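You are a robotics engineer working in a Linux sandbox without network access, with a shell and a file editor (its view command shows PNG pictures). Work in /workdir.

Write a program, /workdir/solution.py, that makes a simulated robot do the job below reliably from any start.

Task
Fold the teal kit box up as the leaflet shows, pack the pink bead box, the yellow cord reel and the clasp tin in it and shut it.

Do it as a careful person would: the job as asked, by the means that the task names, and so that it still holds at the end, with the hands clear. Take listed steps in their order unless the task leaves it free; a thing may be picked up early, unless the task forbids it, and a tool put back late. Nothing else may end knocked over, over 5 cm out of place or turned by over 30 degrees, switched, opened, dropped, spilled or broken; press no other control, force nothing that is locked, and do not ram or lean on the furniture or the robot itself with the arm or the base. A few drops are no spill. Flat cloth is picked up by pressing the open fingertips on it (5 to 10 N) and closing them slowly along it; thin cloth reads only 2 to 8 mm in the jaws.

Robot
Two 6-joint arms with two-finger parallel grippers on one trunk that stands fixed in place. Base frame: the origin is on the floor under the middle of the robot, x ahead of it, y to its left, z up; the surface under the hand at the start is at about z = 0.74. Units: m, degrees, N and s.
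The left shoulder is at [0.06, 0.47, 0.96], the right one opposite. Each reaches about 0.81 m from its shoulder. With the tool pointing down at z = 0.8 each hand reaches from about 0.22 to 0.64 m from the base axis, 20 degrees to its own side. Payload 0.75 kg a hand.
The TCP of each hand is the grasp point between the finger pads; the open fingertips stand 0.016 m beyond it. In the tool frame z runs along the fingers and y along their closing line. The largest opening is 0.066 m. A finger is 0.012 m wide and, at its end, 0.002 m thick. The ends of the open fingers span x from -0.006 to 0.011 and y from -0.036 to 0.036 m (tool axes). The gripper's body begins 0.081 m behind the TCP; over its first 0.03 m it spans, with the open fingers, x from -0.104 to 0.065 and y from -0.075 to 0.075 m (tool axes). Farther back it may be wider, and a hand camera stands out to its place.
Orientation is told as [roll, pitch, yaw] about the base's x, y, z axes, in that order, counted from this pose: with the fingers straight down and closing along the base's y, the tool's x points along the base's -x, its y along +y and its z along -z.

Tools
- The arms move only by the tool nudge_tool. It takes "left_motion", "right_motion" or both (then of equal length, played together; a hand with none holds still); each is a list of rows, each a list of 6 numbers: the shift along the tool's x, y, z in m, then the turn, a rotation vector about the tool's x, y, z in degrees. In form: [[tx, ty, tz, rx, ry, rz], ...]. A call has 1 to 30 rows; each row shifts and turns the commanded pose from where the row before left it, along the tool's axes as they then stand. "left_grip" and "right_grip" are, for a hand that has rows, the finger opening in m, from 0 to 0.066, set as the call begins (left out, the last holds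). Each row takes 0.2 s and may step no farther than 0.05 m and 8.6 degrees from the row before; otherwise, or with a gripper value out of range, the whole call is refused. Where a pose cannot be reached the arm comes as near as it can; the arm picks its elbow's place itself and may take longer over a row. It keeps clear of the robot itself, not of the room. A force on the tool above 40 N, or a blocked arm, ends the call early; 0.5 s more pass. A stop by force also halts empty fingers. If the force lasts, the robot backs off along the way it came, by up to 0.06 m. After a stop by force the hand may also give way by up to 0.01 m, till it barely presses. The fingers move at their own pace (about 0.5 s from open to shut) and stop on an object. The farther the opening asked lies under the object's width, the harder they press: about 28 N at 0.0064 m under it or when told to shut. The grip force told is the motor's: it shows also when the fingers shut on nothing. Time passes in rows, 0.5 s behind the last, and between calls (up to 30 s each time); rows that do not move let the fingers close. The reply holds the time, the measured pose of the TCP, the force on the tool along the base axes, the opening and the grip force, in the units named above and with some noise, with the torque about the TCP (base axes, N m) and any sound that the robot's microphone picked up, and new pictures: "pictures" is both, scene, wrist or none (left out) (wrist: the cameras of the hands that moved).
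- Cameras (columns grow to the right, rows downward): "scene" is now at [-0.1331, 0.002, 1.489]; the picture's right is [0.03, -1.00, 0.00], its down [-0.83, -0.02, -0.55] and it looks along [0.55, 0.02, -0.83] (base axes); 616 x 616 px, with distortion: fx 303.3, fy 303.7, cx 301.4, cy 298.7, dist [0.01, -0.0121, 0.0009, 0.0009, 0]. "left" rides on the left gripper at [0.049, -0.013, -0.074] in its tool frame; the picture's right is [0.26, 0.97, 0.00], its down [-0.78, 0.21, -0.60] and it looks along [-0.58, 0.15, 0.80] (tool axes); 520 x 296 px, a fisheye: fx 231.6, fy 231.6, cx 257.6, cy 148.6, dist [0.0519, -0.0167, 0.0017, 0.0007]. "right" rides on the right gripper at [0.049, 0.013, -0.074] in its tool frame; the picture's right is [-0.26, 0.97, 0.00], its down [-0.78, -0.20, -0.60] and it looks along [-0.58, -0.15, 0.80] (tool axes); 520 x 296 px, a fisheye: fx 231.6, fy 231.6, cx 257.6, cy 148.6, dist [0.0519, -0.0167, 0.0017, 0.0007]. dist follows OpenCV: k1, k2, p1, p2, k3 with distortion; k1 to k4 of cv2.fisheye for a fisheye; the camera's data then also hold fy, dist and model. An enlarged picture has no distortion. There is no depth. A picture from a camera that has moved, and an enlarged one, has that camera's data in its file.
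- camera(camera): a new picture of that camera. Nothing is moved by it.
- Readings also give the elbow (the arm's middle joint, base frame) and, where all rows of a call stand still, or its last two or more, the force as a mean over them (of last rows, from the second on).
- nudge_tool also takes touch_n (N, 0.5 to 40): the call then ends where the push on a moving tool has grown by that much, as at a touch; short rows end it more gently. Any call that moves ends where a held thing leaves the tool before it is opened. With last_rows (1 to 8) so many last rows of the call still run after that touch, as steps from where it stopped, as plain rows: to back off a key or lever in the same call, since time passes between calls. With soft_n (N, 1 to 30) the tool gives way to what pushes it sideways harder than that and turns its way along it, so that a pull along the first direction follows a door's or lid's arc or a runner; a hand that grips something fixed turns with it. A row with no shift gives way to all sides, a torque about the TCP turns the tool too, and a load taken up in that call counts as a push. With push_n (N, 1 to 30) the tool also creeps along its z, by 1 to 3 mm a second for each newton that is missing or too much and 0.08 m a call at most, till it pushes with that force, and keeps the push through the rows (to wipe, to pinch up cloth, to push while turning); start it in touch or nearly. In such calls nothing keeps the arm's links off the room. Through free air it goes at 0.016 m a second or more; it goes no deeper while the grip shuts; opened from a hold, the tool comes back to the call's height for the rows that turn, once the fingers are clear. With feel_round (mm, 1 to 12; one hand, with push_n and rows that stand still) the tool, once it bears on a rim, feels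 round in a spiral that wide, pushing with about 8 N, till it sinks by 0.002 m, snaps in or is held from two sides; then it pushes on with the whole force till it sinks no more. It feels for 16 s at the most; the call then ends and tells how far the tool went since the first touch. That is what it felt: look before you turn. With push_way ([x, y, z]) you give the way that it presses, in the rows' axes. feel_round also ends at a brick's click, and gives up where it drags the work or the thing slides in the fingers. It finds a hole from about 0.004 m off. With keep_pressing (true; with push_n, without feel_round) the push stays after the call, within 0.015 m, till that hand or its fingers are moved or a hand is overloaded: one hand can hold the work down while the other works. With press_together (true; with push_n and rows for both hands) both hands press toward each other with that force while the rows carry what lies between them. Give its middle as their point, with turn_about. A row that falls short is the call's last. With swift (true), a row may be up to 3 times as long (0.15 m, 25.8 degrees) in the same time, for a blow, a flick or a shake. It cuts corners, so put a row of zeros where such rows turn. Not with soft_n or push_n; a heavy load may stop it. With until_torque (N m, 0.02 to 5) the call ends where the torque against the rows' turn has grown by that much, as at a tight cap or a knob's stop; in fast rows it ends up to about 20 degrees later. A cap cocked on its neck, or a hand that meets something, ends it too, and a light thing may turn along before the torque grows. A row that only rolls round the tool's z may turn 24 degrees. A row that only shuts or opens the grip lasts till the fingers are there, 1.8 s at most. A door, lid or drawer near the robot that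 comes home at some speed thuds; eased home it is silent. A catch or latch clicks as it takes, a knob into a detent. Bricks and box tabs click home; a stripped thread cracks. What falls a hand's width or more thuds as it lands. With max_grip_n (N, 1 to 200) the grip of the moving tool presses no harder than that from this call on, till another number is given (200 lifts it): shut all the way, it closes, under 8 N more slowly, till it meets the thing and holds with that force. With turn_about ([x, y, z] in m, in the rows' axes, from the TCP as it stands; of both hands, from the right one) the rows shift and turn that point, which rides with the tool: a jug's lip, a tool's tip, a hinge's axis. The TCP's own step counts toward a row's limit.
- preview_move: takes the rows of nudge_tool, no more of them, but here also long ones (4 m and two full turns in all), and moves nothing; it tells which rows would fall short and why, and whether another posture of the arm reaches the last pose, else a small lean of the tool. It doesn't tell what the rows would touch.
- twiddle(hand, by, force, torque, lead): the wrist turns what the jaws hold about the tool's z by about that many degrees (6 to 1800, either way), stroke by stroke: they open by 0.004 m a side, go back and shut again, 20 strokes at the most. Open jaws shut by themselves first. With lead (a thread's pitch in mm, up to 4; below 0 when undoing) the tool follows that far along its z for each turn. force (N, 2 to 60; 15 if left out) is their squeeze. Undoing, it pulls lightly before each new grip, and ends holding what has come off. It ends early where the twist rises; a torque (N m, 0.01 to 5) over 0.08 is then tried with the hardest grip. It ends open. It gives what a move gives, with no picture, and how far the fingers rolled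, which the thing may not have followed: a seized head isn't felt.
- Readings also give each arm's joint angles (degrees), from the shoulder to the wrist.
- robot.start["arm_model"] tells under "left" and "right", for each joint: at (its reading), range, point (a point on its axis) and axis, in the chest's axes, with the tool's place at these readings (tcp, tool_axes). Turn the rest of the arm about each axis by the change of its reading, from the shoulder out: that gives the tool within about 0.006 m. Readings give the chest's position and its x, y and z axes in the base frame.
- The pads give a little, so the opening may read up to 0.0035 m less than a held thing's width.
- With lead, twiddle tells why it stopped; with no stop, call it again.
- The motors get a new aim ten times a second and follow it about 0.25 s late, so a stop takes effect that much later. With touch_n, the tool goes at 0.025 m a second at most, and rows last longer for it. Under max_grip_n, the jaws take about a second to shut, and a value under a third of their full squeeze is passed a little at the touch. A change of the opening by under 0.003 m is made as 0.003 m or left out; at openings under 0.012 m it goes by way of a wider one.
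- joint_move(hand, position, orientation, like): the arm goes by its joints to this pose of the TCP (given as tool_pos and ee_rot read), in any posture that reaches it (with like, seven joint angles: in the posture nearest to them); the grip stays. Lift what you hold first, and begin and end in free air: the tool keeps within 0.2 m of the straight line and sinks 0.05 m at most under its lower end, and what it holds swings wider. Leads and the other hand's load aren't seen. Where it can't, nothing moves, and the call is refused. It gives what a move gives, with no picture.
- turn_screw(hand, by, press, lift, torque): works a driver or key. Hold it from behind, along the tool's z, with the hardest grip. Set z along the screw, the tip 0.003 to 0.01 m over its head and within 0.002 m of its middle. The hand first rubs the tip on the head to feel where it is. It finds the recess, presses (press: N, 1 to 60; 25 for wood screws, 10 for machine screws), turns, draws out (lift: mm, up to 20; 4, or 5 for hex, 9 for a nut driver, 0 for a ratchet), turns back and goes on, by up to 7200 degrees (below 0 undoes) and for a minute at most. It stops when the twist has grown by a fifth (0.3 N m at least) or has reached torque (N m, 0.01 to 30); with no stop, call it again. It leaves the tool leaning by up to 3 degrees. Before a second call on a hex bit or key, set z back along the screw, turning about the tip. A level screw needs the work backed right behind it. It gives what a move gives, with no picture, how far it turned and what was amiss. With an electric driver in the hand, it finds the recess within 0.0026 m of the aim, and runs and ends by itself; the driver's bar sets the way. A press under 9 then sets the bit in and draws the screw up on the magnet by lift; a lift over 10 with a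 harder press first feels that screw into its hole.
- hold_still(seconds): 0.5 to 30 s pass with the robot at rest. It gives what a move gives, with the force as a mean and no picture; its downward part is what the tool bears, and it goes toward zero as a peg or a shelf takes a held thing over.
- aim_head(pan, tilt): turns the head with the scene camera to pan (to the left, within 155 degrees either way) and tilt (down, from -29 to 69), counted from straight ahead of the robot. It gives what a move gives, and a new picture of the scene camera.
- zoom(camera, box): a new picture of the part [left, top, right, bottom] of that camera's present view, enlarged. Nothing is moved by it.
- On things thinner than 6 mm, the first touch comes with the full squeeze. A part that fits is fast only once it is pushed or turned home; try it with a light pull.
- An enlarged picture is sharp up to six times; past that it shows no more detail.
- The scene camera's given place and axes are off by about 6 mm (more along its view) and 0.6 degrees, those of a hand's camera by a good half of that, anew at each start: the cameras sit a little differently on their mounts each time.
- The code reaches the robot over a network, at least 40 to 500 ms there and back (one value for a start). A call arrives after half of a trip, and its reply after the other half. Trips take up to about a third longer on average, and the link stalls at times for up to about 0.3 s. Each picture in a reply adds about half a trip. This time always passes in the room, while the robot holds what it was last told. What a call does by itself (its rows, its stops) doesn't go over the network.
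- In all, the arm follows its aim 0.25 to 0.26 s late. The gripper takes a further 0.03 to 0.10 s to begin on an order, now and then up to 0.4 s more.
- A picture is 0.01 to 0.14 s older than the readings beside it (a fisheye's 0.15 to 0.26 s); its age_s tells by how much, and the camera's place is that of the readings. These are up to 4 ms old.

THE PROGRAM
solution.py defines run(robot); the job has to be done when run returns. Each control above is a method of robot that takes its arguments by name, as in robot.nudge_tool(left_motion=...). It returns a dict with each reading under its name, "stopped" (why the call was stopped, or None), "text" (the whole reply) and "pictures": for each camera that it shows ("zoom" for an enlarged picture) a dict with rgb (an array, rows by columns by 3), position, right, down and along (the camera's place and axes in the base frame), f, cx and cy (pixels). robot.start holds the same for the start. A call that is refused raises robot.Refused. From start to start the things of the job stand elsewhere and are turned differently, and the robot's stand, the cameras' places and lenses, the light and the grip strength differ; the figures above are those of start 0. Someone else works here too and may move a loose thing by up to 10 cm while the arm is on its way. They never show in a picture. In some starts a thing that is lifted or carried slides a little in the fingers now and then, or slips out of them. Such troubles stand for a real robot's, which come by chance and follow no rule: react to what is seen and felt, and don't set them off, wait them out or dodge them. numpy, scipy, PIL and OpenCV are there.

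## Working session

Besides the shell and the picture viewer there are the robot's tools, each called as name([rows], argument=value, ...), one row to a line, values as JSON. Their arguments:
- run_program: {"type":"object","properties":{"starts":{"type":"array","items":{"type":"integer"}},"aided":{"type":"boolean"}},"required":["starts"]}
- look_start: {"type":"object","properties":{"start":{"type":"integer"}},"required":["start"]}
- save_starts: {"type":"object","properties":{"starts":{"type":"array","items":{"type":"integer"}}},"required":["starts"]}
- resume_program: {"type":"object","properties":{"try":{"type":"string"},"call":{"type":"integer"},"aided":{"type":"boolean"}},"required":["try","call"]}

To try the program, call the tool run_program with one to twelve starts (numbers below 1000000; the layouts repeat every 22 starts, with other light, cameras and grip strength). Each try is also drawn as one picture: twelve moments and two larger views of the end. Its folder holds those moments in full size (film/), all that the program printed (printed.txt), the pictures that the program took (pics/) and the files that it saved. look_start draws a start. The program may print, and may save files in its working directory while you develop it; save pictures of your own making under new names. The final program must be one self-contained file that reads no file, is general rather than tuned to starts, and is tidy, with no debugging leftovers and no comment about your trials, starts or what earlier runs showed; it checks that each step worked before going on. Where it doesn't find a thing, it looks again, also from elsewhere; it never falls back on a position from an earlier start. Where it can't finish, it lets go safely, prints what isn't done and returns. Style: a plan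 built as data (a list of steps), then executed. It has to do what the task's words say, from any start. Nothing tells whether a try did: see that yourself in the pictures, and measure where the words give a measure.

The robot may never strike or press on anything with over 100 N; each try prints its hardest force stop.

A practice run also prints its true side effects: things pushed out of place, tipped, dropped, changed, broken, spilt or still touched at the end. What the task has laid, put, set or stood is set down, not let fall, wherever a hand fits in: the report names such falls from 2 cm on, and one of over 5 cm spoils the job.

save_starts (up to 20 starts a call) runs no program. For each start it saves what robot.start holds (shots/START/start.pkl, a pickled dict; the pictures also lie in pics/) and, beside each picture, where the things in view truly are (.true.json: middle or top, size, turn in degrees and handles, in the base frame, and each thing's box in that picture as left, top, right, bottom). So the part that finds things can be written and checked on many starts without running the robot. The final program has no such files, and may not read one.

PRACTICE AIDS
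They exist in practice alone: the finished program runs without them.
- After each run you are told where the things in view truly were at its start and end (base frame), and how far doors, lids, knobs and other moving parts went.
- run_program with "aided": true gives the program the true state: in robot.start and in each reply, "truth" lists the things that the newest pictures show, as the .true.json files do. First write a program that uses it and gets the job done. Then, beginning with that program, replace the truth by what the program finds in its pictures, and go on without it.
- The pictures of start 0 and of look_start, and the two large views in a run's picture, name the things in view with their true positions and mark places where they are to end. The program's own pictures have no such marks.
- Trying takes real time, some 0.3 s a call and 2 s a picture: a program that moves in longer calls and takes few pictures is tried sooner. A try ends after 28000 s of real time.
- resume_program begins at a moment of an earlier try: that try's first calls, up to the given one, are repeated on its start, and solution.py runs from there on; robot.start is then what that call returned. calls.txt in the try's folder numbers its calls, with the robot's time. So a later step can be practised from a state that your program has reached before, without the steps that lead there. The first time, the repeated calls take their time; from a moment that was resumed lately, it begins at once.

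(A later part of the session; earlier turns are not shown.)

```bash
cd /workdir; ls; cat solution.py; cat dev2/core.py
```

```text
dev
dev2
pics
runs
shots
solution.py
start0
tmp
import sys; sys.path.insert(0,'/workdir/dev2')
from prim import *
@guard
def run(robot):
    g=DRig(robot); B=TBox(g); a=g.L; HIDE.append('back ear')
    front(g,B,g.L); park(g,g.L); B.update(); zoom(g,B.at(0,40,30),60)
import numpy as np
from scipy.spatial.transform import Rotation

TABLE = 740.0
UP = np.array([0.0, 0.0, 1.0])
DOWN_POSE = np.diag([-1.0, 1.0, -1.0])
FLANGE = np.array([[0.0, 0.0, 1.0], [0.0, 1.0, 0.0], [-1.0, 0.0, 0.0]])
UPPER_ARM, FOREARM, HAND = np.array([60.0, 0.0, 300.0]), 300.0, 200.0
JOINT_LOW = np.array([-170.0, -100.0, 6.0, -170.0, 8.0, -170.0])
JOINT_HIGH = np.array([170.0, 68.0, 175.0, 170.0, 123.0, 170.0])
STIFFNESS = np.array([2.6, 4.3, 4.2, 0.57, 1.4, 0.3])
SAG = np.array([0.0, 3.3, 1.5, 4.0, 2.7, 0.0])
SLACK = np.array([0.0, 0.2, 0.05, 0.0, 0.0, 0.0])
FRICTION = np.array([0.17, 0.22, 0.2, 0.12, 0.2, 0.12])
FRICTION_GAIN = np.array([0.0, 0.53, 0.4, 0.0, 0.0, 0.0])
TIP_X, TIP_Z, OPEN = 4.0, 16.0, 66.0


class Trouble(Exception):
    """A step cannot go on as planned."""


def sin(deg):
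    return np.sin(np.radians(deg))


def cos(deg):
    return np.cos(np.radians(deg))


def atan(y, x):
    return np.degrees(np.arctan2(y, x))


def unit(v):
    v = np.asarray(v, float)
    return v / np.linalg.norm(v)


def rx(deg):
    c, s = cos(deg), sin(deg)
    return np.array([[1, 0, 0], [0, c, -s], [0, s, c]])


def ry(deg):
    c, s = cos(deg), sin(deg)
    return np.array([[c, 0, s], [0, 1, 0], [-s, 0, c]])


def rz(deg):
    c, s = cos(deg), sin(deg)
    return np.array([[c, -s, 0], [s, c, 0], [0, 0, 1]])


def turn_of(vector):
    return Rotation.from_rotvec(vector, degrees=True).as_matrix()


def vector_of(matrix):
    return Rotation.from_matrix(matrix).as_rotvec(degrees=True)


def tool_axes(along, closing):
    z = unit(along)
    y = unit(closing - z * (closing @ z))
    return np.column_stack([np.cross(y, z), y, z])


def tip_pose(point, axes, side=0.0):
    """The tool's pose that puts a fingertip, `side` mm along the closing line, at `point`."""
    return point - axes @ [TIP_X, side, TIP_Z], axes


def between(a, b, shift, turn):
    """Poses from a (left out) to b in steps of at most `shift` mm and `turn` degrees."""
    swing = vector_of(a[1].T @ b[1])
    n = int(max(np.linalg.norm(b[0] - a[0]) / shift, np.linalg.norm(swing) / turn)) + 1
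    return [(a[0] + (b[0] - a[0]) * k / n, a[1] @ turn_of(swing * k / n)) for k in range(1, n + 1)]


class Arm:
    """Kinematics of one arm, its calibration, and how its soft joints trail their command."""

    def __init__(self, name):
        self.name = name
        self.sign = 1.0 if name == "right" else -1.0
        self.shoulder = np.array([60.0, -470.0 * self.sign, 960.0])
        self.cal = np.zeros(18)
        self.tipfix = np.zeros(3)
        self.way = np.zeros(6)
        self.bias = np.zeros(6)

    def chain(self, q):
        upper = rz(self.sign * q[0]) @ ry(q[1])
        fore = upper @ ry(q[2] - 90)
        rolled = fore @ rx(self.sign * q[3])
        hand = rolled @ ry(q[4]) @ rx(self.sign * q[5])
        elbow = self.shoulder + upper @ UPPER_ARM
        wrist = elbow + fore[:, 0] * FOREARM
        axes = [self.sign * UP, upper[:, 1], upper[:, 1], self.sign * fore[:, 0], rolled[:, 1], self.sign * hand[:, 0]]
        points = [self.shoulder, self.shoulder, elbow, wrist, wrist, wrist]
        return (wrist + hand[:, 0] * HAND, hand @ FLANGE), np.array(axes), np.array(points)

    def forward(self, q):
        return self.chain(q)[0]

    def inverse(self, pose):
        d = pose[0] - HAND * pose[1][:, 2] - self.shoulder
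        span, upper = np.linalg.norm(d), np.linalg.norm(UPPER_ARM)
        if span >= upper + FOREARM:
            raise Trouble(f"a pose is out of the {self.name} arm's reach")
        heading, slope = atan(d[1], d[0]), atan(d[2], np.hypot(d[0], d[1]))
        rise = slope + np.degrees(np.arccos((upper**2 + span**2 - FOREARM**2) / (2 * upper * span)))
        fall = np.degrees(np.arccos((FOREARM**2 + span**2 - upper**2) / (2 * FOREARM * span))) - slope
        lean = atan(UPPER_ARM[2], UPPER_ARM[0]) - rise
        m = (rz(heading) @ ry(fall)).T @ pose[1] @ FLANGE.T
        bend = np.degrees(np.arccos(np.clip(m[0, 0], -1, 1)))
        return np.array([self.sign * heading, lean, fall - lean + 90, self.sign * atan(m[1, 0], -m[2, 0]),
                         bend, self.sign * atan(m[0, 1], m[0, 2])])

    def read(self, reply):
        self.told = (1000 * np.array(reply[self.name + "_tool_pos"]),
                     Rotation.from_euler("xyz", reply[self.name + "_ee_rot"], degrees=True).as_matrix() @ DOWN_POSE)
        self.q = np.delete(reply[self.name + "_joint angles"], 2)
        self.force = np.array(reply[self.name + "_wrist_force"])
        self.opening = 1000 * reply[self.name + "_opening"]
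        try:
            finer = self.inverse(self.told)
        except Trouble:
            return
        if abs(finer - self.q).max() < 2:
            self.q = finer

    def pose(self, q=None, cal=None):
        """Where the tool truly is at these joint readings."""
        cal = self.cal if cal is None else cal
        p, axes = self.forward((self.q if q is None else q) + cal[:6])
        tilt = turn_of(cal[15:18])
        return self.shoulder + cal[12:15] + tilt @ (p - self.shoulder) + tilt @ axes @ self.tipfix, tilt @ axes

    def solve(self, pose):
        """The joint readings at which the tool truly has this pose."""
        tilt = turn_of(self.cal[15:18])
        p = self.shoulder + (pose[0] - pose[1] @ self.tipfix - self.shoulder - self.cal[12:15]) @ tilt
        q = self.inverse((p, tilt.T @ pose[1])) - self.cal[:6]
        if (q < JOINT_LOW).any() or (q > JOINT_HIGH).any():
            raise Trouble(f"a pose lies beyond the {self.name} arm's joint limits {q.round()}")
        return q

    def tip(self, side=0.0):
        p, axes = self.pose()
        return p + axes @ [TIP_X, side, TIP_Z]

    def torques(self, q, force, offset=(0.0, 0.0, 0.0)):
        """Joint torques (N m) with which a point of the tool exerts a force."""
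        (p, tool), axes, points = self.chain(q)
        return np.cross(axes, p + tool @ offset - points) @ force / 1000

    def aim(self, q, force=None):
        """The command that brings the joints to q, the fingertips pressing with `force`."""
        step = q - self.goal
        moved = abs(step) > 0.05
        self.way = np.where(moved, np.sign(step), self.way)
        self.goal = np.where(moved, q, self.goal)
        load = SAG * self.torques(q, UP, (0.0, 0.0, -0.7 * HAND))
        if force is not None:
            load += self.torques(q, force, (TIP_X, 0, TIP_Z)) / STIFFNESS
        return q + SLACK + load + self.way * (FRICTION + FRICTION_GAIN * abs(load)) + self.bias


class Rig:
    """Both arms, moved through true poses (mm, base frame)."""

    def __init__(self, robot):
        self.robot = robot
        self.arms = {name: Arm(name) for name in ("left", "right")}
        self.take(robot.start)
        for arm in self.arms.values():
            self.forget(arm)

    def take(self, reply):
        self.reply = reply
        for arm in self.arms.values():
            arm.read(reply)
        return reply

    @staticmethod
    def forget(arm):
        arm.command, arm.goal, arm.sent = arm.told, arm.q.copy(), arm.q.copy()
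        arm.way, arm.bias = np.zeros(6), np.zeros(6)

    def travel(self, arm, pose):
        """A free move by the joints, after which the commanded pose is known exactly."""
        arm.goal, arm.bias = arm.q.copy(), np.zeros(6)
        q = arm.aim(arm.solve(pose))
        p, axes = arm.forward(q)
        angles = Rotation.from_matrix(axes @ DOWN_POSE).as_euler("xyz", degrees=True)
        self.take(self.robot.joint_move(hand=arm.name, position=(p / 1000).tolist(), orientation=angles.tolist(),
                                        like=np.insert(q, 2, 0.0).tolist()))
        arm.command, arm.sent = (p, axes), q
        if self.reply["stopped"]:
            self.forget(arm)
            raise Trouble(self.reply["stopped"])

    def send(self, arm, commands, grip=None, **options):
        """Plays commanded joint angles as rows; returns why it was stopped, if it was."""
        poses = [arm.command]
        for q in commands:
            poses += between(poses[-1], arm.forward(q), 48, 8.4)
        rows = [np.r_[a[1].T @ (b[0] - a[0]) / 1000, vector_of(a[1].T @ b[1])].tolist() for a, b in zip(poses, poses[1:])]
        if grip is not None:
            options[arm.name + "_grip"] = float(np.clip(grip, 0, OPEN)) / 1000
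        for first in range(0, len(rows), 30):
            self.take(self.robot.nudge_tool(**{arm.name + "_motion": rows[first:first + 30]}, **options))
            if self.reply["stopped"]:
                self.forget(arm)
                return self.reply["stopped"]
            if "out of reach" in self.reply["text"]:
                self.forget(arm)
                return "the arm fell short of a pose"
        arm.command, arm.sent = poses[-1], commands[-1]

    def move(self, arm, poses, step=20.0, turn=7.0, force=None, rest=1, **options):
        """Leads the tool through true poses, in rows of `step` mm and `turn` degrees."""
        path = [arm.pose(arm.goal)]
        for pose in poses:
            path += between(path[-1], pose, step, turn)
        joints = [arm.solve(pose) for pose in path[1:]]
        for _ in range(3):
            commands = [arm.aim(q, force) for q in joints]
            stop = self.send(arm, commands + commands[-1:] * rest, **options)
            if not stop:
                return
            if "left the tool" not in stop:
                break
            joints = joints[int(np.argmin([np.linalg.norm(q - arm.q) for q in joints])):]
            if force is None and arm.opening > 50:
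                self.travel(arm, arm.pose(joints[0]))
        raise Trouble(stop)

    def settle(self, arm, pose, **options):
        """Goes to a pose in free air and trims away what the joints' friction leaves."""
        self.move(arm, [pose], **options)
        target = arm.solve(pose)
        for _ in range(2):
            now = arm.pose()
            if np.linalg.norm((now[0] - pose[0]) * [1, 1, 0.6]) < 1.2 and np.linalg.norm(vector_of(now[1].T @ pose[1])) < 0.6:
                break
            error = target - arm.q
            arm.bias += error * np.where(error * arm.way > 0, 0.9, 0.3)
            arm.goal = arm.q.copy()
            self.send(arm, [arm.aim(target)] * 2)
```

```bash
cd /workdir; cat dev2/dbg.py; cat dev2/prim.py; cat dev/l; cat dev/m.py
```

```text
import pickle,glob,os,numpy as np
from core import *
np.set_printoptions(precision=1,suppress=True,linewidth=200)
def log(*a):
    with open('log.txt','a') as f: print(*a,file=f)
SKIP=('t:','left_','right_','chest','head','left joints','right joints','stops so far','hardest')
HIDE=[]
def angles(r):
    return ' '.join(''.join(w[0] for w in t['name'].split()[3:])+'=%g'%t['now'] for t in sorted(r.get('truth',[]),key=lambda t:t['name']) if 'now' in t and abs(t['now'])>2.5 and t['name'].startswith('teal') and not any(k in t['name'] for k in HIDE))
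class DRig(Rig):
    """records state after every call so that a resumed try finds it again"""
    def __init__(s,robot):
        s.hist=[]; s.state={}; s.n0=0; s.seen=set(); super().__init__(robot)
        if robot.start['t']>0:
            for f in sorted(glob.glob('/workdir/runs/*/st.pkl'))[::-1]:
                H=pickle.load(open(f,'rb')); m=[i for i,e in enumerate(H) if e['t']<=robot.start['t']+1e-6]
                if m and robot.start['t']-H[m[-1]]['t']<4 and np.allclose(H[m[-1]]['p'],robot.start['left_tool_pos']+robot.start['right_tool_pos'],atol=1.5e-3):
                    s.hist=H[:m[-1]+1]; s.arms,s.state=pickle.loads(s.hist[-1]['s']); s.take(robot.start); log('resumed',f); break
            else: log('NO RESUME STATE')
        else:
            cal=pickle.load(open('/workdir/tmp/c8.pkl','rb'))
            for h,a in s.arms.items(): a.cal=cal[h]
            s.arms['right'].tipfix=np.array([.3,.8,-1]); s.arms['left'].tipfix=np.array([1.2,2,1])
        s.L,s.R=s.arms['left'],s.arms['right']
    def take(s,r):
        for l in r['text'].split('\n'):
            if l.strip() not in('','taken') and not l.startswith(SKIP) and 'so far' not in l and not l.startswith('picture'): log('    >',l[:220])
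        return super().take(r)
    def rec(s):
        s.hist.append({'t':s.reply['t'],'p':s.reply['left_tool_pos']+s.reply['right_tool_pos'],'s':pickle.dumps((s.arms,s.state))}); pickle.dump(s.hist,open('st.pkl','wb'))
    def send(s,*a,**k):
        r=super().send(*a,**k); s.rec(); return r
    def travel(s,*a,**k):
        super().travel(*a,**k); s.rec()
    def n(s): return '#%d'%s.robot._n
PIV={'':(0,0),' right side':(-86.6,0),' left side':(86.6,0),' front wall':(0,86.6),' back wall':(0,-86.6)}
class TBox:
    def __init__(s,rig): s.rig=rig; s.ang={}; s.update()
    def update(s,r=None,quiet=False):
        r=r or s.rig.robot.camera(camera='scene'); T={t['name'][12:]:t for t in r['truth'] if t['name'].startswith('teal kit box')}; s.T=T; s.truth=r['truth']
        s.ang.update({''.join(w[0] for w in n.split()):t['now'] for n,t in T.items() if 'now' in t})
        P=dict(PIV)
        if abs(T.get(' back wall',{}).get('now',9))<3:
            P[' lid']=(0,-139.8)
            if abs(T.get(' lid',{}).get('now',9))<3: P[' lid flap']=(0,-303)
        k=[n for n in P if n in T]; X=np.array([P[n] for n in k]); Y=np.array([T[n].get('pivot',T[n]['centre'])[:2] for n in k])*1000
        if len(k)<2: log('no truth',angles(r)); return
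        x=X-X.mean(0); y=Y-Y.mean(0); s.yaw=atan((x[:,0]*y[:,1]-x[:,1]*y[:,0]).sum(),(x*y).sum()); s.R=rz(s.yaw); s.c=np.r_[Y.mean(0)-s.R[:2,:2]@X.mean(0),TABLE]
        if not quiet: log('box',s.rig.n(),s.c[:2],round(s.yaw,1),len(k),angles(r))
    def at(s,X,Y,Z): return s.c+s.R@[X,Y,Z]
    def way(s,X,Y,Z=0): return s.R@unit([X,Y,Z])
    def of(s,p): return (p-s.c)@s.R
def zoom(g,p,half=50):
    c=g.robot.camera(camera='scene')['pictures']['scene']; d=np.array(p)/1000-c['position']; u=c['cx']+c['f']*(d@c['right'])/(d@c['along']); v=c['cy']+c['f']*(d@c['down'])/(d@c['along'])
    return g.robot.zoom(camera='scene',box=[int(u-half),int(v-half),int(u+half),int(v+half)])
from dbg import *
SAFE=125
def comfort(arm,poses):
    try: Q=np.array([arm.solve(p) for p in poses])
    except Trouble: return 1e6
    return abs(Q[:,5]).max()+5*max(0,25-Q[:,4].min())+300*(abs(np.diff(Q[:,5])).max(initial=0)>150)
def rise(g,a,z=SAFE,**k):
    p,R=a.pose(a.goal); low=min(a.tip(-33)[2],a.tip(33)[2])-TABLE
    if low<z-5:
        for back in(0,15,30,60):
            try: return g.move(a,[(p+(z-low)*UP+back*unit(np.r_[(a.shoulder-p)[:2],0]),R)],step=25,rest=0,**k)
            except Trouble as e:
                if 'reach' not in str(e): raise
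def approach(g,a,pose,grip,**k):
    rise(g,a); low=(pose[0]+pose[1]@[TIP_X,0,TIP_Z])[2]-TABLE
    for back in(0,15,30,60):
        top=(pose[0]+max(0,SAFE-low)*UP+back*unit(np.r_[(a.shoulder-pose[0])[:2],0]),pose[1])
        try: a.solve(top); break
        except Trouble: pass
    g.travel(a,top); g.settle(a,pose,grip=grip,**k)
def park(g,a):
    rise(g,a); g.travel(a,(np.array([300,-330*a.sign,930.]),DOWN_POSE))
class Plane:
    """tool poses across a crease: s outward from the hinge, z up; lean towards the parent; w opening"""
    def __init__(s,g,a,H,u,leans=(0,20,45)):
        s.g,s.a,s.H,s.u=g,a,H,u; c={}
        for s.sg in(1,-1): c[s.sg]=comfort(a,[s.pose(0,0,l,60) for l in leans])
        s.sg=min(c,key=c.get)
    def pose(s,x,z,lean,w): return tip_pose(s.H+s.u*x+UP*z,tool_axes(s.u*sin(lean)-UP*cos(lean),-s.sg*s.u),s.sg*w/2)
    def go(s,*pts,**k): s.g.move(s.a,[s.pose(*p) for p in pts],**k)
    def show(s,tag):
        a=s.a; w=a.opening; f=lambda p:np.array([(p-s.H)@s.u,p[2]-s.H[2]]); R=a.pose()[1]; v=np.cross(UP,s.u)
        log(f"{tag:8s} {s.g.n()} f1={f(a.tip(s.sg*w/2))} f2={f(a.tip(-s.sg*w/2))} v={(a.tip()-s.H)@v:.1f} a={atan(R[:,2]@s.u,-R[2,2]):.1f} w={w:.1f} F={np.array([a.force@s.u,a.force@v,a.force[2]])}",angles(s.g.reply))
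def lift(g,B,a,X,Y,u,L,key,d=5,S=11,F=19,leans=(22,32,44),rate=3.5):
    G=Plane(g,a,B.at(X,Y,0),B.way(*u)); w=min(66,L+d+5); out=f'lift {key:4s} S={S} F={F} rate={rate} '
    ang=lambda: sum(t['now'] for t in g.reply.get('truth',[]) if 'now' in t and ''.join(w[0] for w in t['name'].split()[3:]) in key.split('+'))
    for i,lean in enumerate(leans):
        l0=-2+2*bool(i)
        if i: g.travel(a,G.pose(-d,32,l0,w)); G.go((-d,32,l0,w),grip=w,rest=0); g.settle(a,G.pose(-d,10,l0,w))
        else: approach(g,a,G.pose(-d,12,l0,w),w)
        G.go((-d,3,l0,w),step=3,rest=0); G.go((-d,3,l0,w),force=-F*UP,rest=0)
        w2=L+d-2; x=-d+(w-w2)/4
        G.go(*[(-d,3,l0,w)]*4,*[(x,3,k,w2) for k in np.linspace(l0,lean,int((lean-l0)/rate)+1)[1:]],force=-F*UP,grip=L-8,max_grip_n=S,pictures='wrist',rest=0,push_n=F,push_way=(G.pose(0,0,15,0)[1].T@-UP).tolist())
        out+=f'| {lean}: th={ang():.0f} w-L={a.opening-L:.1f} x1={(a.tip(G.sg*a.opening/2)-G.H)@G.u:.1f} N={a.force[2]:.0f} S={g.reply[a.name+"_finger_force"]:.0f} '
        G.go((x,10,lean,w2),(x,16,lean-4,w2),(-d,30,lean/2,w2),grip=min(w,a.opening+7),rest=0,pictures='wrist'); out+=f'rest={ang():.0f} '
    log(out); return G
def over(g,B,a,X,Y,u,L,th,lean=48,S=200,keep=False):
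    G=Plane(g,a,B.at(X,Y,0),B.way(*u)); c=L*cos(th)+1.5*sin(th); hh=L*sin(th); w=min(66,c+12); log('--- over',X,Y,G.sg)
    g.travel(a,G.pose(-4,30,0,a.opening)); G.go((-4,30,0,w),grip=w,rest=0); G.go((-4,4,0,w),step=8); G.show('down')
    r=L-hh+2
    for t in(45,65,90):
        c=L*cos(t); z=L*sin(t)-hh+2; x1=z*cos(t)/sin(t)-1.5; w=max(0,c-x1-2*(t>80))
        G.go((x1,z,0,w),grip=w,max_grip_n=S,step=6); G.show('t%d'%t)
    G.go(*[(-r*sin(k),r*cos(k)+1,k,0) for k in np.linspace(0,lean,9)[1:]],pictures='wrist'); G.show('lean')
    G.go(*[(-r*sin(k),r*cos(k)+1,k,0) for k in np.linspace(lean,-10,8)[1:]],rest=0)
    G.go(*[(r*sin(10),r,-10,0)]*2,(10,L+15,0,0),grip=30,rest=0); G.show('up')
def reach_axes(a,P,tilt=.25,y=None):
    d=unit(np.r_[(P-a.shoulder)[:2],0]); z=d*tilt-UP
    if y is None: return tool_axes(z,np.cross(UP,d))
    return min((tool_axes(z,y*s) for s in(1,-1)),key=lambda R:comfort(a,[tip_pose(P,R)]))
def hold(g,B,a,Y,tilt=25,F=18,w=66,away=False):
    P=B.at(0,Y,3); sy=np.sign(Y); z=B.way(0,-sy*sin(tilt),-cos(tilt)); Rs=[tool_axes(z,B.way(s,0)) for s in(1,-1)]
    R=min(Rs,key=lambda R:(R[:,0]@B.way(0,sy))*(1 if away else -1))
    approach(g,a,tip_pose(P+10*UP,R),w,max_grip_n=200); g.move(a,[tip_pose(P,R)],step=4,rest=0); g.move(a,[tip_pose(P,R)],force=-F*UP); log('hold',g.n(),a.tip()-P,a.force,a.q)
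def drag(g,B,a,X,Y,goal,F=14):
    P=B.at(X,Y,3); R=reach_axes(a,P,.2); approach(g,a,tip_pose(P+10*UP,R),66); g.move(a,[tip_pose(P,R)],step=3,rest=0); g.move(a,[tip_pose(P,R)],force=-F*UP); log('press',a.force)
    T=rz(goal[2]-B.yaw); P=np.r_[goal[:2],TABLE]+rz(goal[2])@[X,Y,3]; R=T@R
    g.move(a,[tip_pose(P,R)],step=6,turn=2,force=-F*UP,rest=2); log('drag',a.force,a.tip()-P); rise(g,a); B.update()
def ear(g,B,a,sx,sy,side=73,tilt=30,r=38,depth=14,wend=15):
    log('--- ear',sx,sy); z=B.way(0,-sy*sin(tilt),-cos(tilt)); zt=51*sin(side)+1.5-depth; x0=86.6+(zt-1.5)*cos(side)/sin(side)
    def pose(sg,u,v,zz,w,yaw=0): return tip_pose(B.at(sx*(x0-u),sy*(83.2+v),zz),rz(-sx*sy*yaw)@tool_axes(z,B.way(-sx*sg,0)),sg*w/2)
    sg=min((1,-1),key=lambda sg:comfort(a,[pose(sg,0,r,zt,66),pose(sg,r,-r,zt,66)])); P=lambda *k:pose(sg,*k)
    def arc(t): k=np.interp(t,[0,60,90,120],[9,9,7,5]); return P(r*sin(t)-k*cos(t),r*cos(t)+k*sin(t),zt,54)
    def show(tag):
        p=B.of(a.tip(sg*a.opening/2)); log(tag,g.n(),'u,v,z',np.array([x0-sx*p[0],sy*p[1]-83.2,p[2]]),round(a.opening,1),a.force,angles(g.reply))
    dx=(zt-14)*cos(side)/sin(side)
    def low(t): k=np.interp(t,[0,50,90],[1,6,7]); q=np.interp(t,[0,90],[47,38]); y=np.interp(t,[30,90],[0,20]); return P(q*sin(t)-k*cos(t)+30*cos(y)+dx,q*cos(t)+k*sin(t)+30*sin(y),14,30,y)
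    approach(g,a,P(14,47,14,30),30)
    g.move(a,[low(t) for t in (0,20,40,60,80,100)],step=9,pictures='wrist',rest=0); show('t95')
    g.move(a,[P(50,11,zt-12,30,14),P(40,8,zt,30)],step=9,rest=0)
    g.move(a,[arc(t) for t in (90,90,105,120)],step=8,grip=54,pictures='wrist',rest=0); show('t120')
    for w in(40,26,wend):
        g.move(a,[P(w-1.5,-np.sqrt(max(r*r-(w-3)**2,400)),zt,w)],grip=w,step=6,pictures='wrist' if w==wend else 'none',max_grip_n=200)
    show('w%d'%w)
    for w,v in((28,-27),(41,-14),(54,4)): g.move(a,[P(w-1.5,v,zt,w)],grip=w,step=8,rest=0)
    g.move(a,[P(46,8,zt,54),P(46,8,100,54)],pictures='wrist'); show('up')

def chain(p1,ps,rho,off=1.5):
    """point on the outer face of the inner wall (s outward from the front hinge, z)"""
    d=lambda t:np.array([cos(t),sin(t)])
    return np.array([0,1.5])+52.9*d(p1)+6.8*d(p1+ps/2)+rho*d(p1+ps)+off*d(p1+ps-90)

def link(fw,wt,iw,rho,off=1.5):
    d=lambda t:np.array([cos(t),sin(t)])
    return np.array([0,1.5])+52.9*d(fw)+6.8*d(fw+wt)+rho*d(fw+wt+iw)+off*d(fw+wt+iw-90)
def front(g,B,a):
    G=Plane(g,a,B.at(0,86.6,0),B.way(0,1),leans=(0,-20,-38)); log('--- front',G.sg); k=dict(pictures='wrist')
    approach(g,a,G.pose(122,14,-38,0),0); G.go((120,4,-38,0),step=4); G.show('down')
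    G.go((107,5,-38,0),*[(*link(*p),-38,0) for p in((12,8,14,45),(25,10,17,42))],step=8,**k); G.show('25')
    G.go(*[(*link(*p),-38,30) for p in((38,11,19,34),(55,11,19,20),(70,11,19,12),(88,12,19,9))],grip=30,step=7,**k); G.show('88')
    for p in((90,35,25,9),(91,58,32,10),(91,78,42,13)):
        G.go((*link(*p),-38,30),step=3,force=8*(G.u*sin(90+p[1]+p[2])*-1+UP*cos(90+p[1]+p[2])),**k); G.show('wt%d'%p[1])
    for p,l in(((90,88,52,19),25),((90,85,68,27),12),((90,72,95,34),3),((90,70,110,34),0)):
        b=link(*p); w=(1.5-b[0])/cos(l)
        G.go((*b,-l,w),grip=w,step=4,turn=4,max_grip_n=200,**k); G.show('psi%d'%(p[1]+p[2]))
    G.go(*[(*b,0,w)]*3,grip=0,**k); G.show('shut')
    G.go(*[(b[0],b[1]-3,0,w)]*3,force=-22*UP,max_grip_n=10,grip=0,**k); G.show('push')
    G.go(*[(b[0]-5,b[1],0,w+10)]*2,grip=w+10,**k); G.show('open')
    G.go((b[0]-28,b[1],0,66),(b[0]-28,100,0,66),grip=66,pictures='both'); G.show('up')

def press(g,B,a,X,Y,u,L,th,target=167,lean=33,F=19,key=None):
    G=Plane(g,a,B.at(X,Y,0),B.way(*u)); x1=L*cos(th)+1.5*sin(th)-64; log('--- press',X,Y,G.sg,round(x1))
    e=180-target; wend=(1.5-1.5*cos(e)-x1*sin(e))/sin(lean+e)
    way=lambda l:(G.pose(0,0,l,0)[1].T@-UP).tolist()
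    g.travel(a,G.pose(x1+6,L+15,0,66)); G.go((x1+6,L+15,0,66),grip=66,rest=0); G.go((x1+5,L-15,0,66),(x1,10,0,66),rest=0); G.go((x1,3,0,66),step=4,rest=0); G.show('down')
    G.go((x1,3,0,66),force=-F*UP,rest=0)
    G.go((x1,3,lean,66),turn=4.2,force=-F*UP,push_n=F,push_way=way(lean/2),rest=0,pictures='wrist'); G.show('lean')
    for w in np.linspace(66,wend,4)[1:]:
        G.go((x1,3,lean,w),step=4.5,force=-F*UP,grip=w,max_grip_n=30,pictures='wrist',rest=1); G.show('w%d'%w)
    G.go((x1,12,lean,wend),(x1+10,25,lean,wend),rest=0); G.go((x1+10,40,lean/2,66),(x1+10,L+20,0,66),grip=66,rest=0,pictures='wrist'); G.show('up')

def angle_of(g,key): return sum(t['now'] for t in g.reply.get('truth',[]) if 'now' in t and ''.join(w[0] for w in t['name'].split()[3:]) in key.split('+'))
def shift(g,B):
    d=[1000*np.array(t.get('pivot',t['centre']))-B.at(*PIV[t['name'][12:]],0) for t in g.reply.get('truth',[]) if t['name'].startswith('teal') and t['name'][12:] in PIV]
    return (np.mean(d,0)@B.R)[:2] if d else None
def bend(g,B,a,X,Y,u,L,key,th0,lean,S=7,F=19,first=False,rate=3.5,target=167,verbose=False,home=None):
    G=Plane(g,a,B.at(X,Y,0),B.way(*u)); d0=max(0,L*sin(th0)-3); x1=np.clip(L*cos(th0)+1.5*sin(th0)+5-66,-L,-4); l0=-2*(th0<4)
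    d1=min(d0,L+x1*sin(lean)-2.5)
    def width(l):
        d=d0+(d1-d0)*l/lean; ex=x1*cos(l)+1.5*sin(l); ez=-x1*sin(l)+1.5*cos(l)+d
        return np.sqrt(max(L*L-ez*ez,0))-ex-.12*d
    if th0<31: legs=[([(l0,w) for w in np.linspace(66,width(0)-2,4)]+[(k,width(k)-2) for k in np.linspace(l0,lean,int((lean-l0)/rate)+1)[1:]],5 if th0<18 else 7,S)]
    else:
        legs=[([(k,width(k)) for k in np.linspace(lean*p,lean*q,5)[1:]],2,10) for p,q in((0,.4),(.4,.75),(.75,1))]
        wt=-x1*cos(lean)+1
        if th0>58: e=180-target; wt=(1.5-1.5*cos(e)-x1*sin(e))/sin(lean+e)
        if th0>30:
            W=np.linspace(width(lean),wt,int((width(lean)-wt)/11)+2)
            for w0,w1 in zip(W,W[1:]): legs.append(([(lean,w) for w in np.linspace(w0,w1,3)[1:]],1,12 if th0<58 else 30))
    top=max(32,L*sin(th0)+20)
    if first: approach(g,a,G.pose(x1,12,l0,66),66)
    else: g.travel(a,G.pose(x1,top,l0,66)); g.settle(a,G.pose(x1,10,l0,66),grip=66)
    G.go((x1,3,l0,66),step=3,rest=0); G.go((x1,3,l0,66),force=-F*UP,rest=0)
    if home is not None and not l0:
        d=np.r_[home-B.c[:2],0]; n=np.linalg.norm(d)
        if n>6: d*=min(1,20/n); G.H=G.H+d; B.c=B.c+d; G.go((x1,3,l0,66),force=-F*UP,step=6,rest=0)
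    def leg(pts,grip,F,**k):
        G.go(*[(x1,3,*p) for p in pts],force=-F*UP,grip=grip,pictures='wrist',rest=0,push_n=F,push_way=(G.pose(0,0,pts[len(pts)//2][0],0)[1].T@-UP).tolist(),**k)
        if verbose: log(f'      lean {pts[-1][0]:.0f} w={a.opening:.1f} ({pts[-1][1]:.1f}) th={angle_of(g,key):.0f} f1={(a.tip(G.sg*a.opening/2)-G.H)@G.u:.1f} N={a.force[2]:.0f} S={g.reply[a.name+"_finger_force"]:.0f}',shift(g,B))
    for pts,squeeze,S in legs:
        leg(pts,pts[-1][1]-squeeze,F,max_grip_n=S)
        if a.opening>pts[-1][1]+6: break
    w=a.opening; out=f'{key:5s} {g.n()} th0={th0:.0f} x1={x1:.0f} lean {lean}: th={angle_of(g,key):.0f} w={w:.1f} (plan {pts[-1][1]:.1f}) f1={(a.tip(G.sg*w/2)-G.H)@G.u:.1f} N={a.force[2]:.0f} S={g.reply[a.name+"_finger_force"]:.0f} '
    verbose=False
    sh=lambda: '%.0f/%.0f '%(a.force[2],(shift(g,B)@u if shift(g,B) is not None else np.nan))
    out+=sh(); light=-(F+13-max(13,a.force[2]))*UP; w=min(66,w+4); G.go((x1,3,lean,w),force=light,grip=w,rest=0,pictures='wrist'); out+=sh()
    for k in np.linspace(w,66,int((64-w)/13+1)+1)[1:]: G.go((x1,3,lean,k),grip=k,force=light,rest=0,pictures='wrist'); out+=sh()
    G.go((x1,12,lean,66),(x1,max(25,L*sin(min(90,th0+30))+15),lean,66),grip=66,rest=0,pictures='wrist'); out+=sh()
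    log(out+f'rest={angle_of(g,key):.0f}'); return G
def crease(g,B,a,X,Y,u,L,key,upto=77,**k):
    for i in range(8):
        th=sum(B.ang.get(n,0) for n in key.split('+'))
        if th>=upto: break
        bend(g,B,a,X,Y,u,L,key,th,(30 if '+' in key else 23) if th<2.5 else 42 if th<58 else 38,first=i==0,S=7,rate=3.5 if th<18 else 4.7,F=19 if th<31 else 17,verbose=th>58,**k); B.update(quiet=True); log('      box',g.n(),B.c[:2],round(B.yaw,1))
def guard(f):
    def run(robot):
        try: f(robot)
        except Exception as e:
            import traceback; log('FAIL',[(f.name,f.lineno) for f in traceback.extract_tb(e.__traceback__)],repr(e)[:150])
    return run
#!/bin/bash
cat $(ls -d /workdir/runs/${1}* | tail -1)/log.txt
#!/usr/bin/env python3
# montage of the newest run: m.py [pattern] [cols] [scale] [first] [count]
import sys,glob,cv2,numpy as np,os
d=os.environ.get('RUN') or sorted(glob.glob('/workdir/runs/*'))[-1]
if not os.path.isdir(d): d=glob.glob('/workdir/runs/%s*'%d)[0]
pat=sys.argv[1] if len(sys.argv)>1 else 'zoom'
cols=int(sys.argv[2]) if len(sys.argv)>2 else 3
sc=float(sys.argv[3]) if len(sys.argv)>3 else 0.7
f=sorted(sum([glob.glob(d+'/pics/*%s*.png'%p) for p in pat.split(',')],[]))
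if len(sys.argv)>4: f=f[int(sys.argv[4]):]
if len(sys.argv)>5: f=f[:int(sys.argv[5])]
ims=[]
for p in f:
    im=cv2.imread(p); im=cv2.resize(im,None,fx=sc,fy=sc,interpolation=cv2.INTER_AREA); cv2.putText(im,os.path.basename(p)[:-4],(4,16),0,.5,(0,255,255),1); ims.append(im)
H=max(i.shape[0] for i in ims);W=max(i.shape[1] for i in ims)
ims=[np.pad(i,((0,H-i.shape[0]),(0,W-i.shape[1]),(0,0))) for i in ims]
while len(ims)%cols: ims.append(ims[0]*0)
cv2.imwrite('/workdir/tmp/a.png',np.vstack([np.hstack(ims[i:i+cols]) for i in range(0,len(ims),cols)])); print(d,len(f))
```

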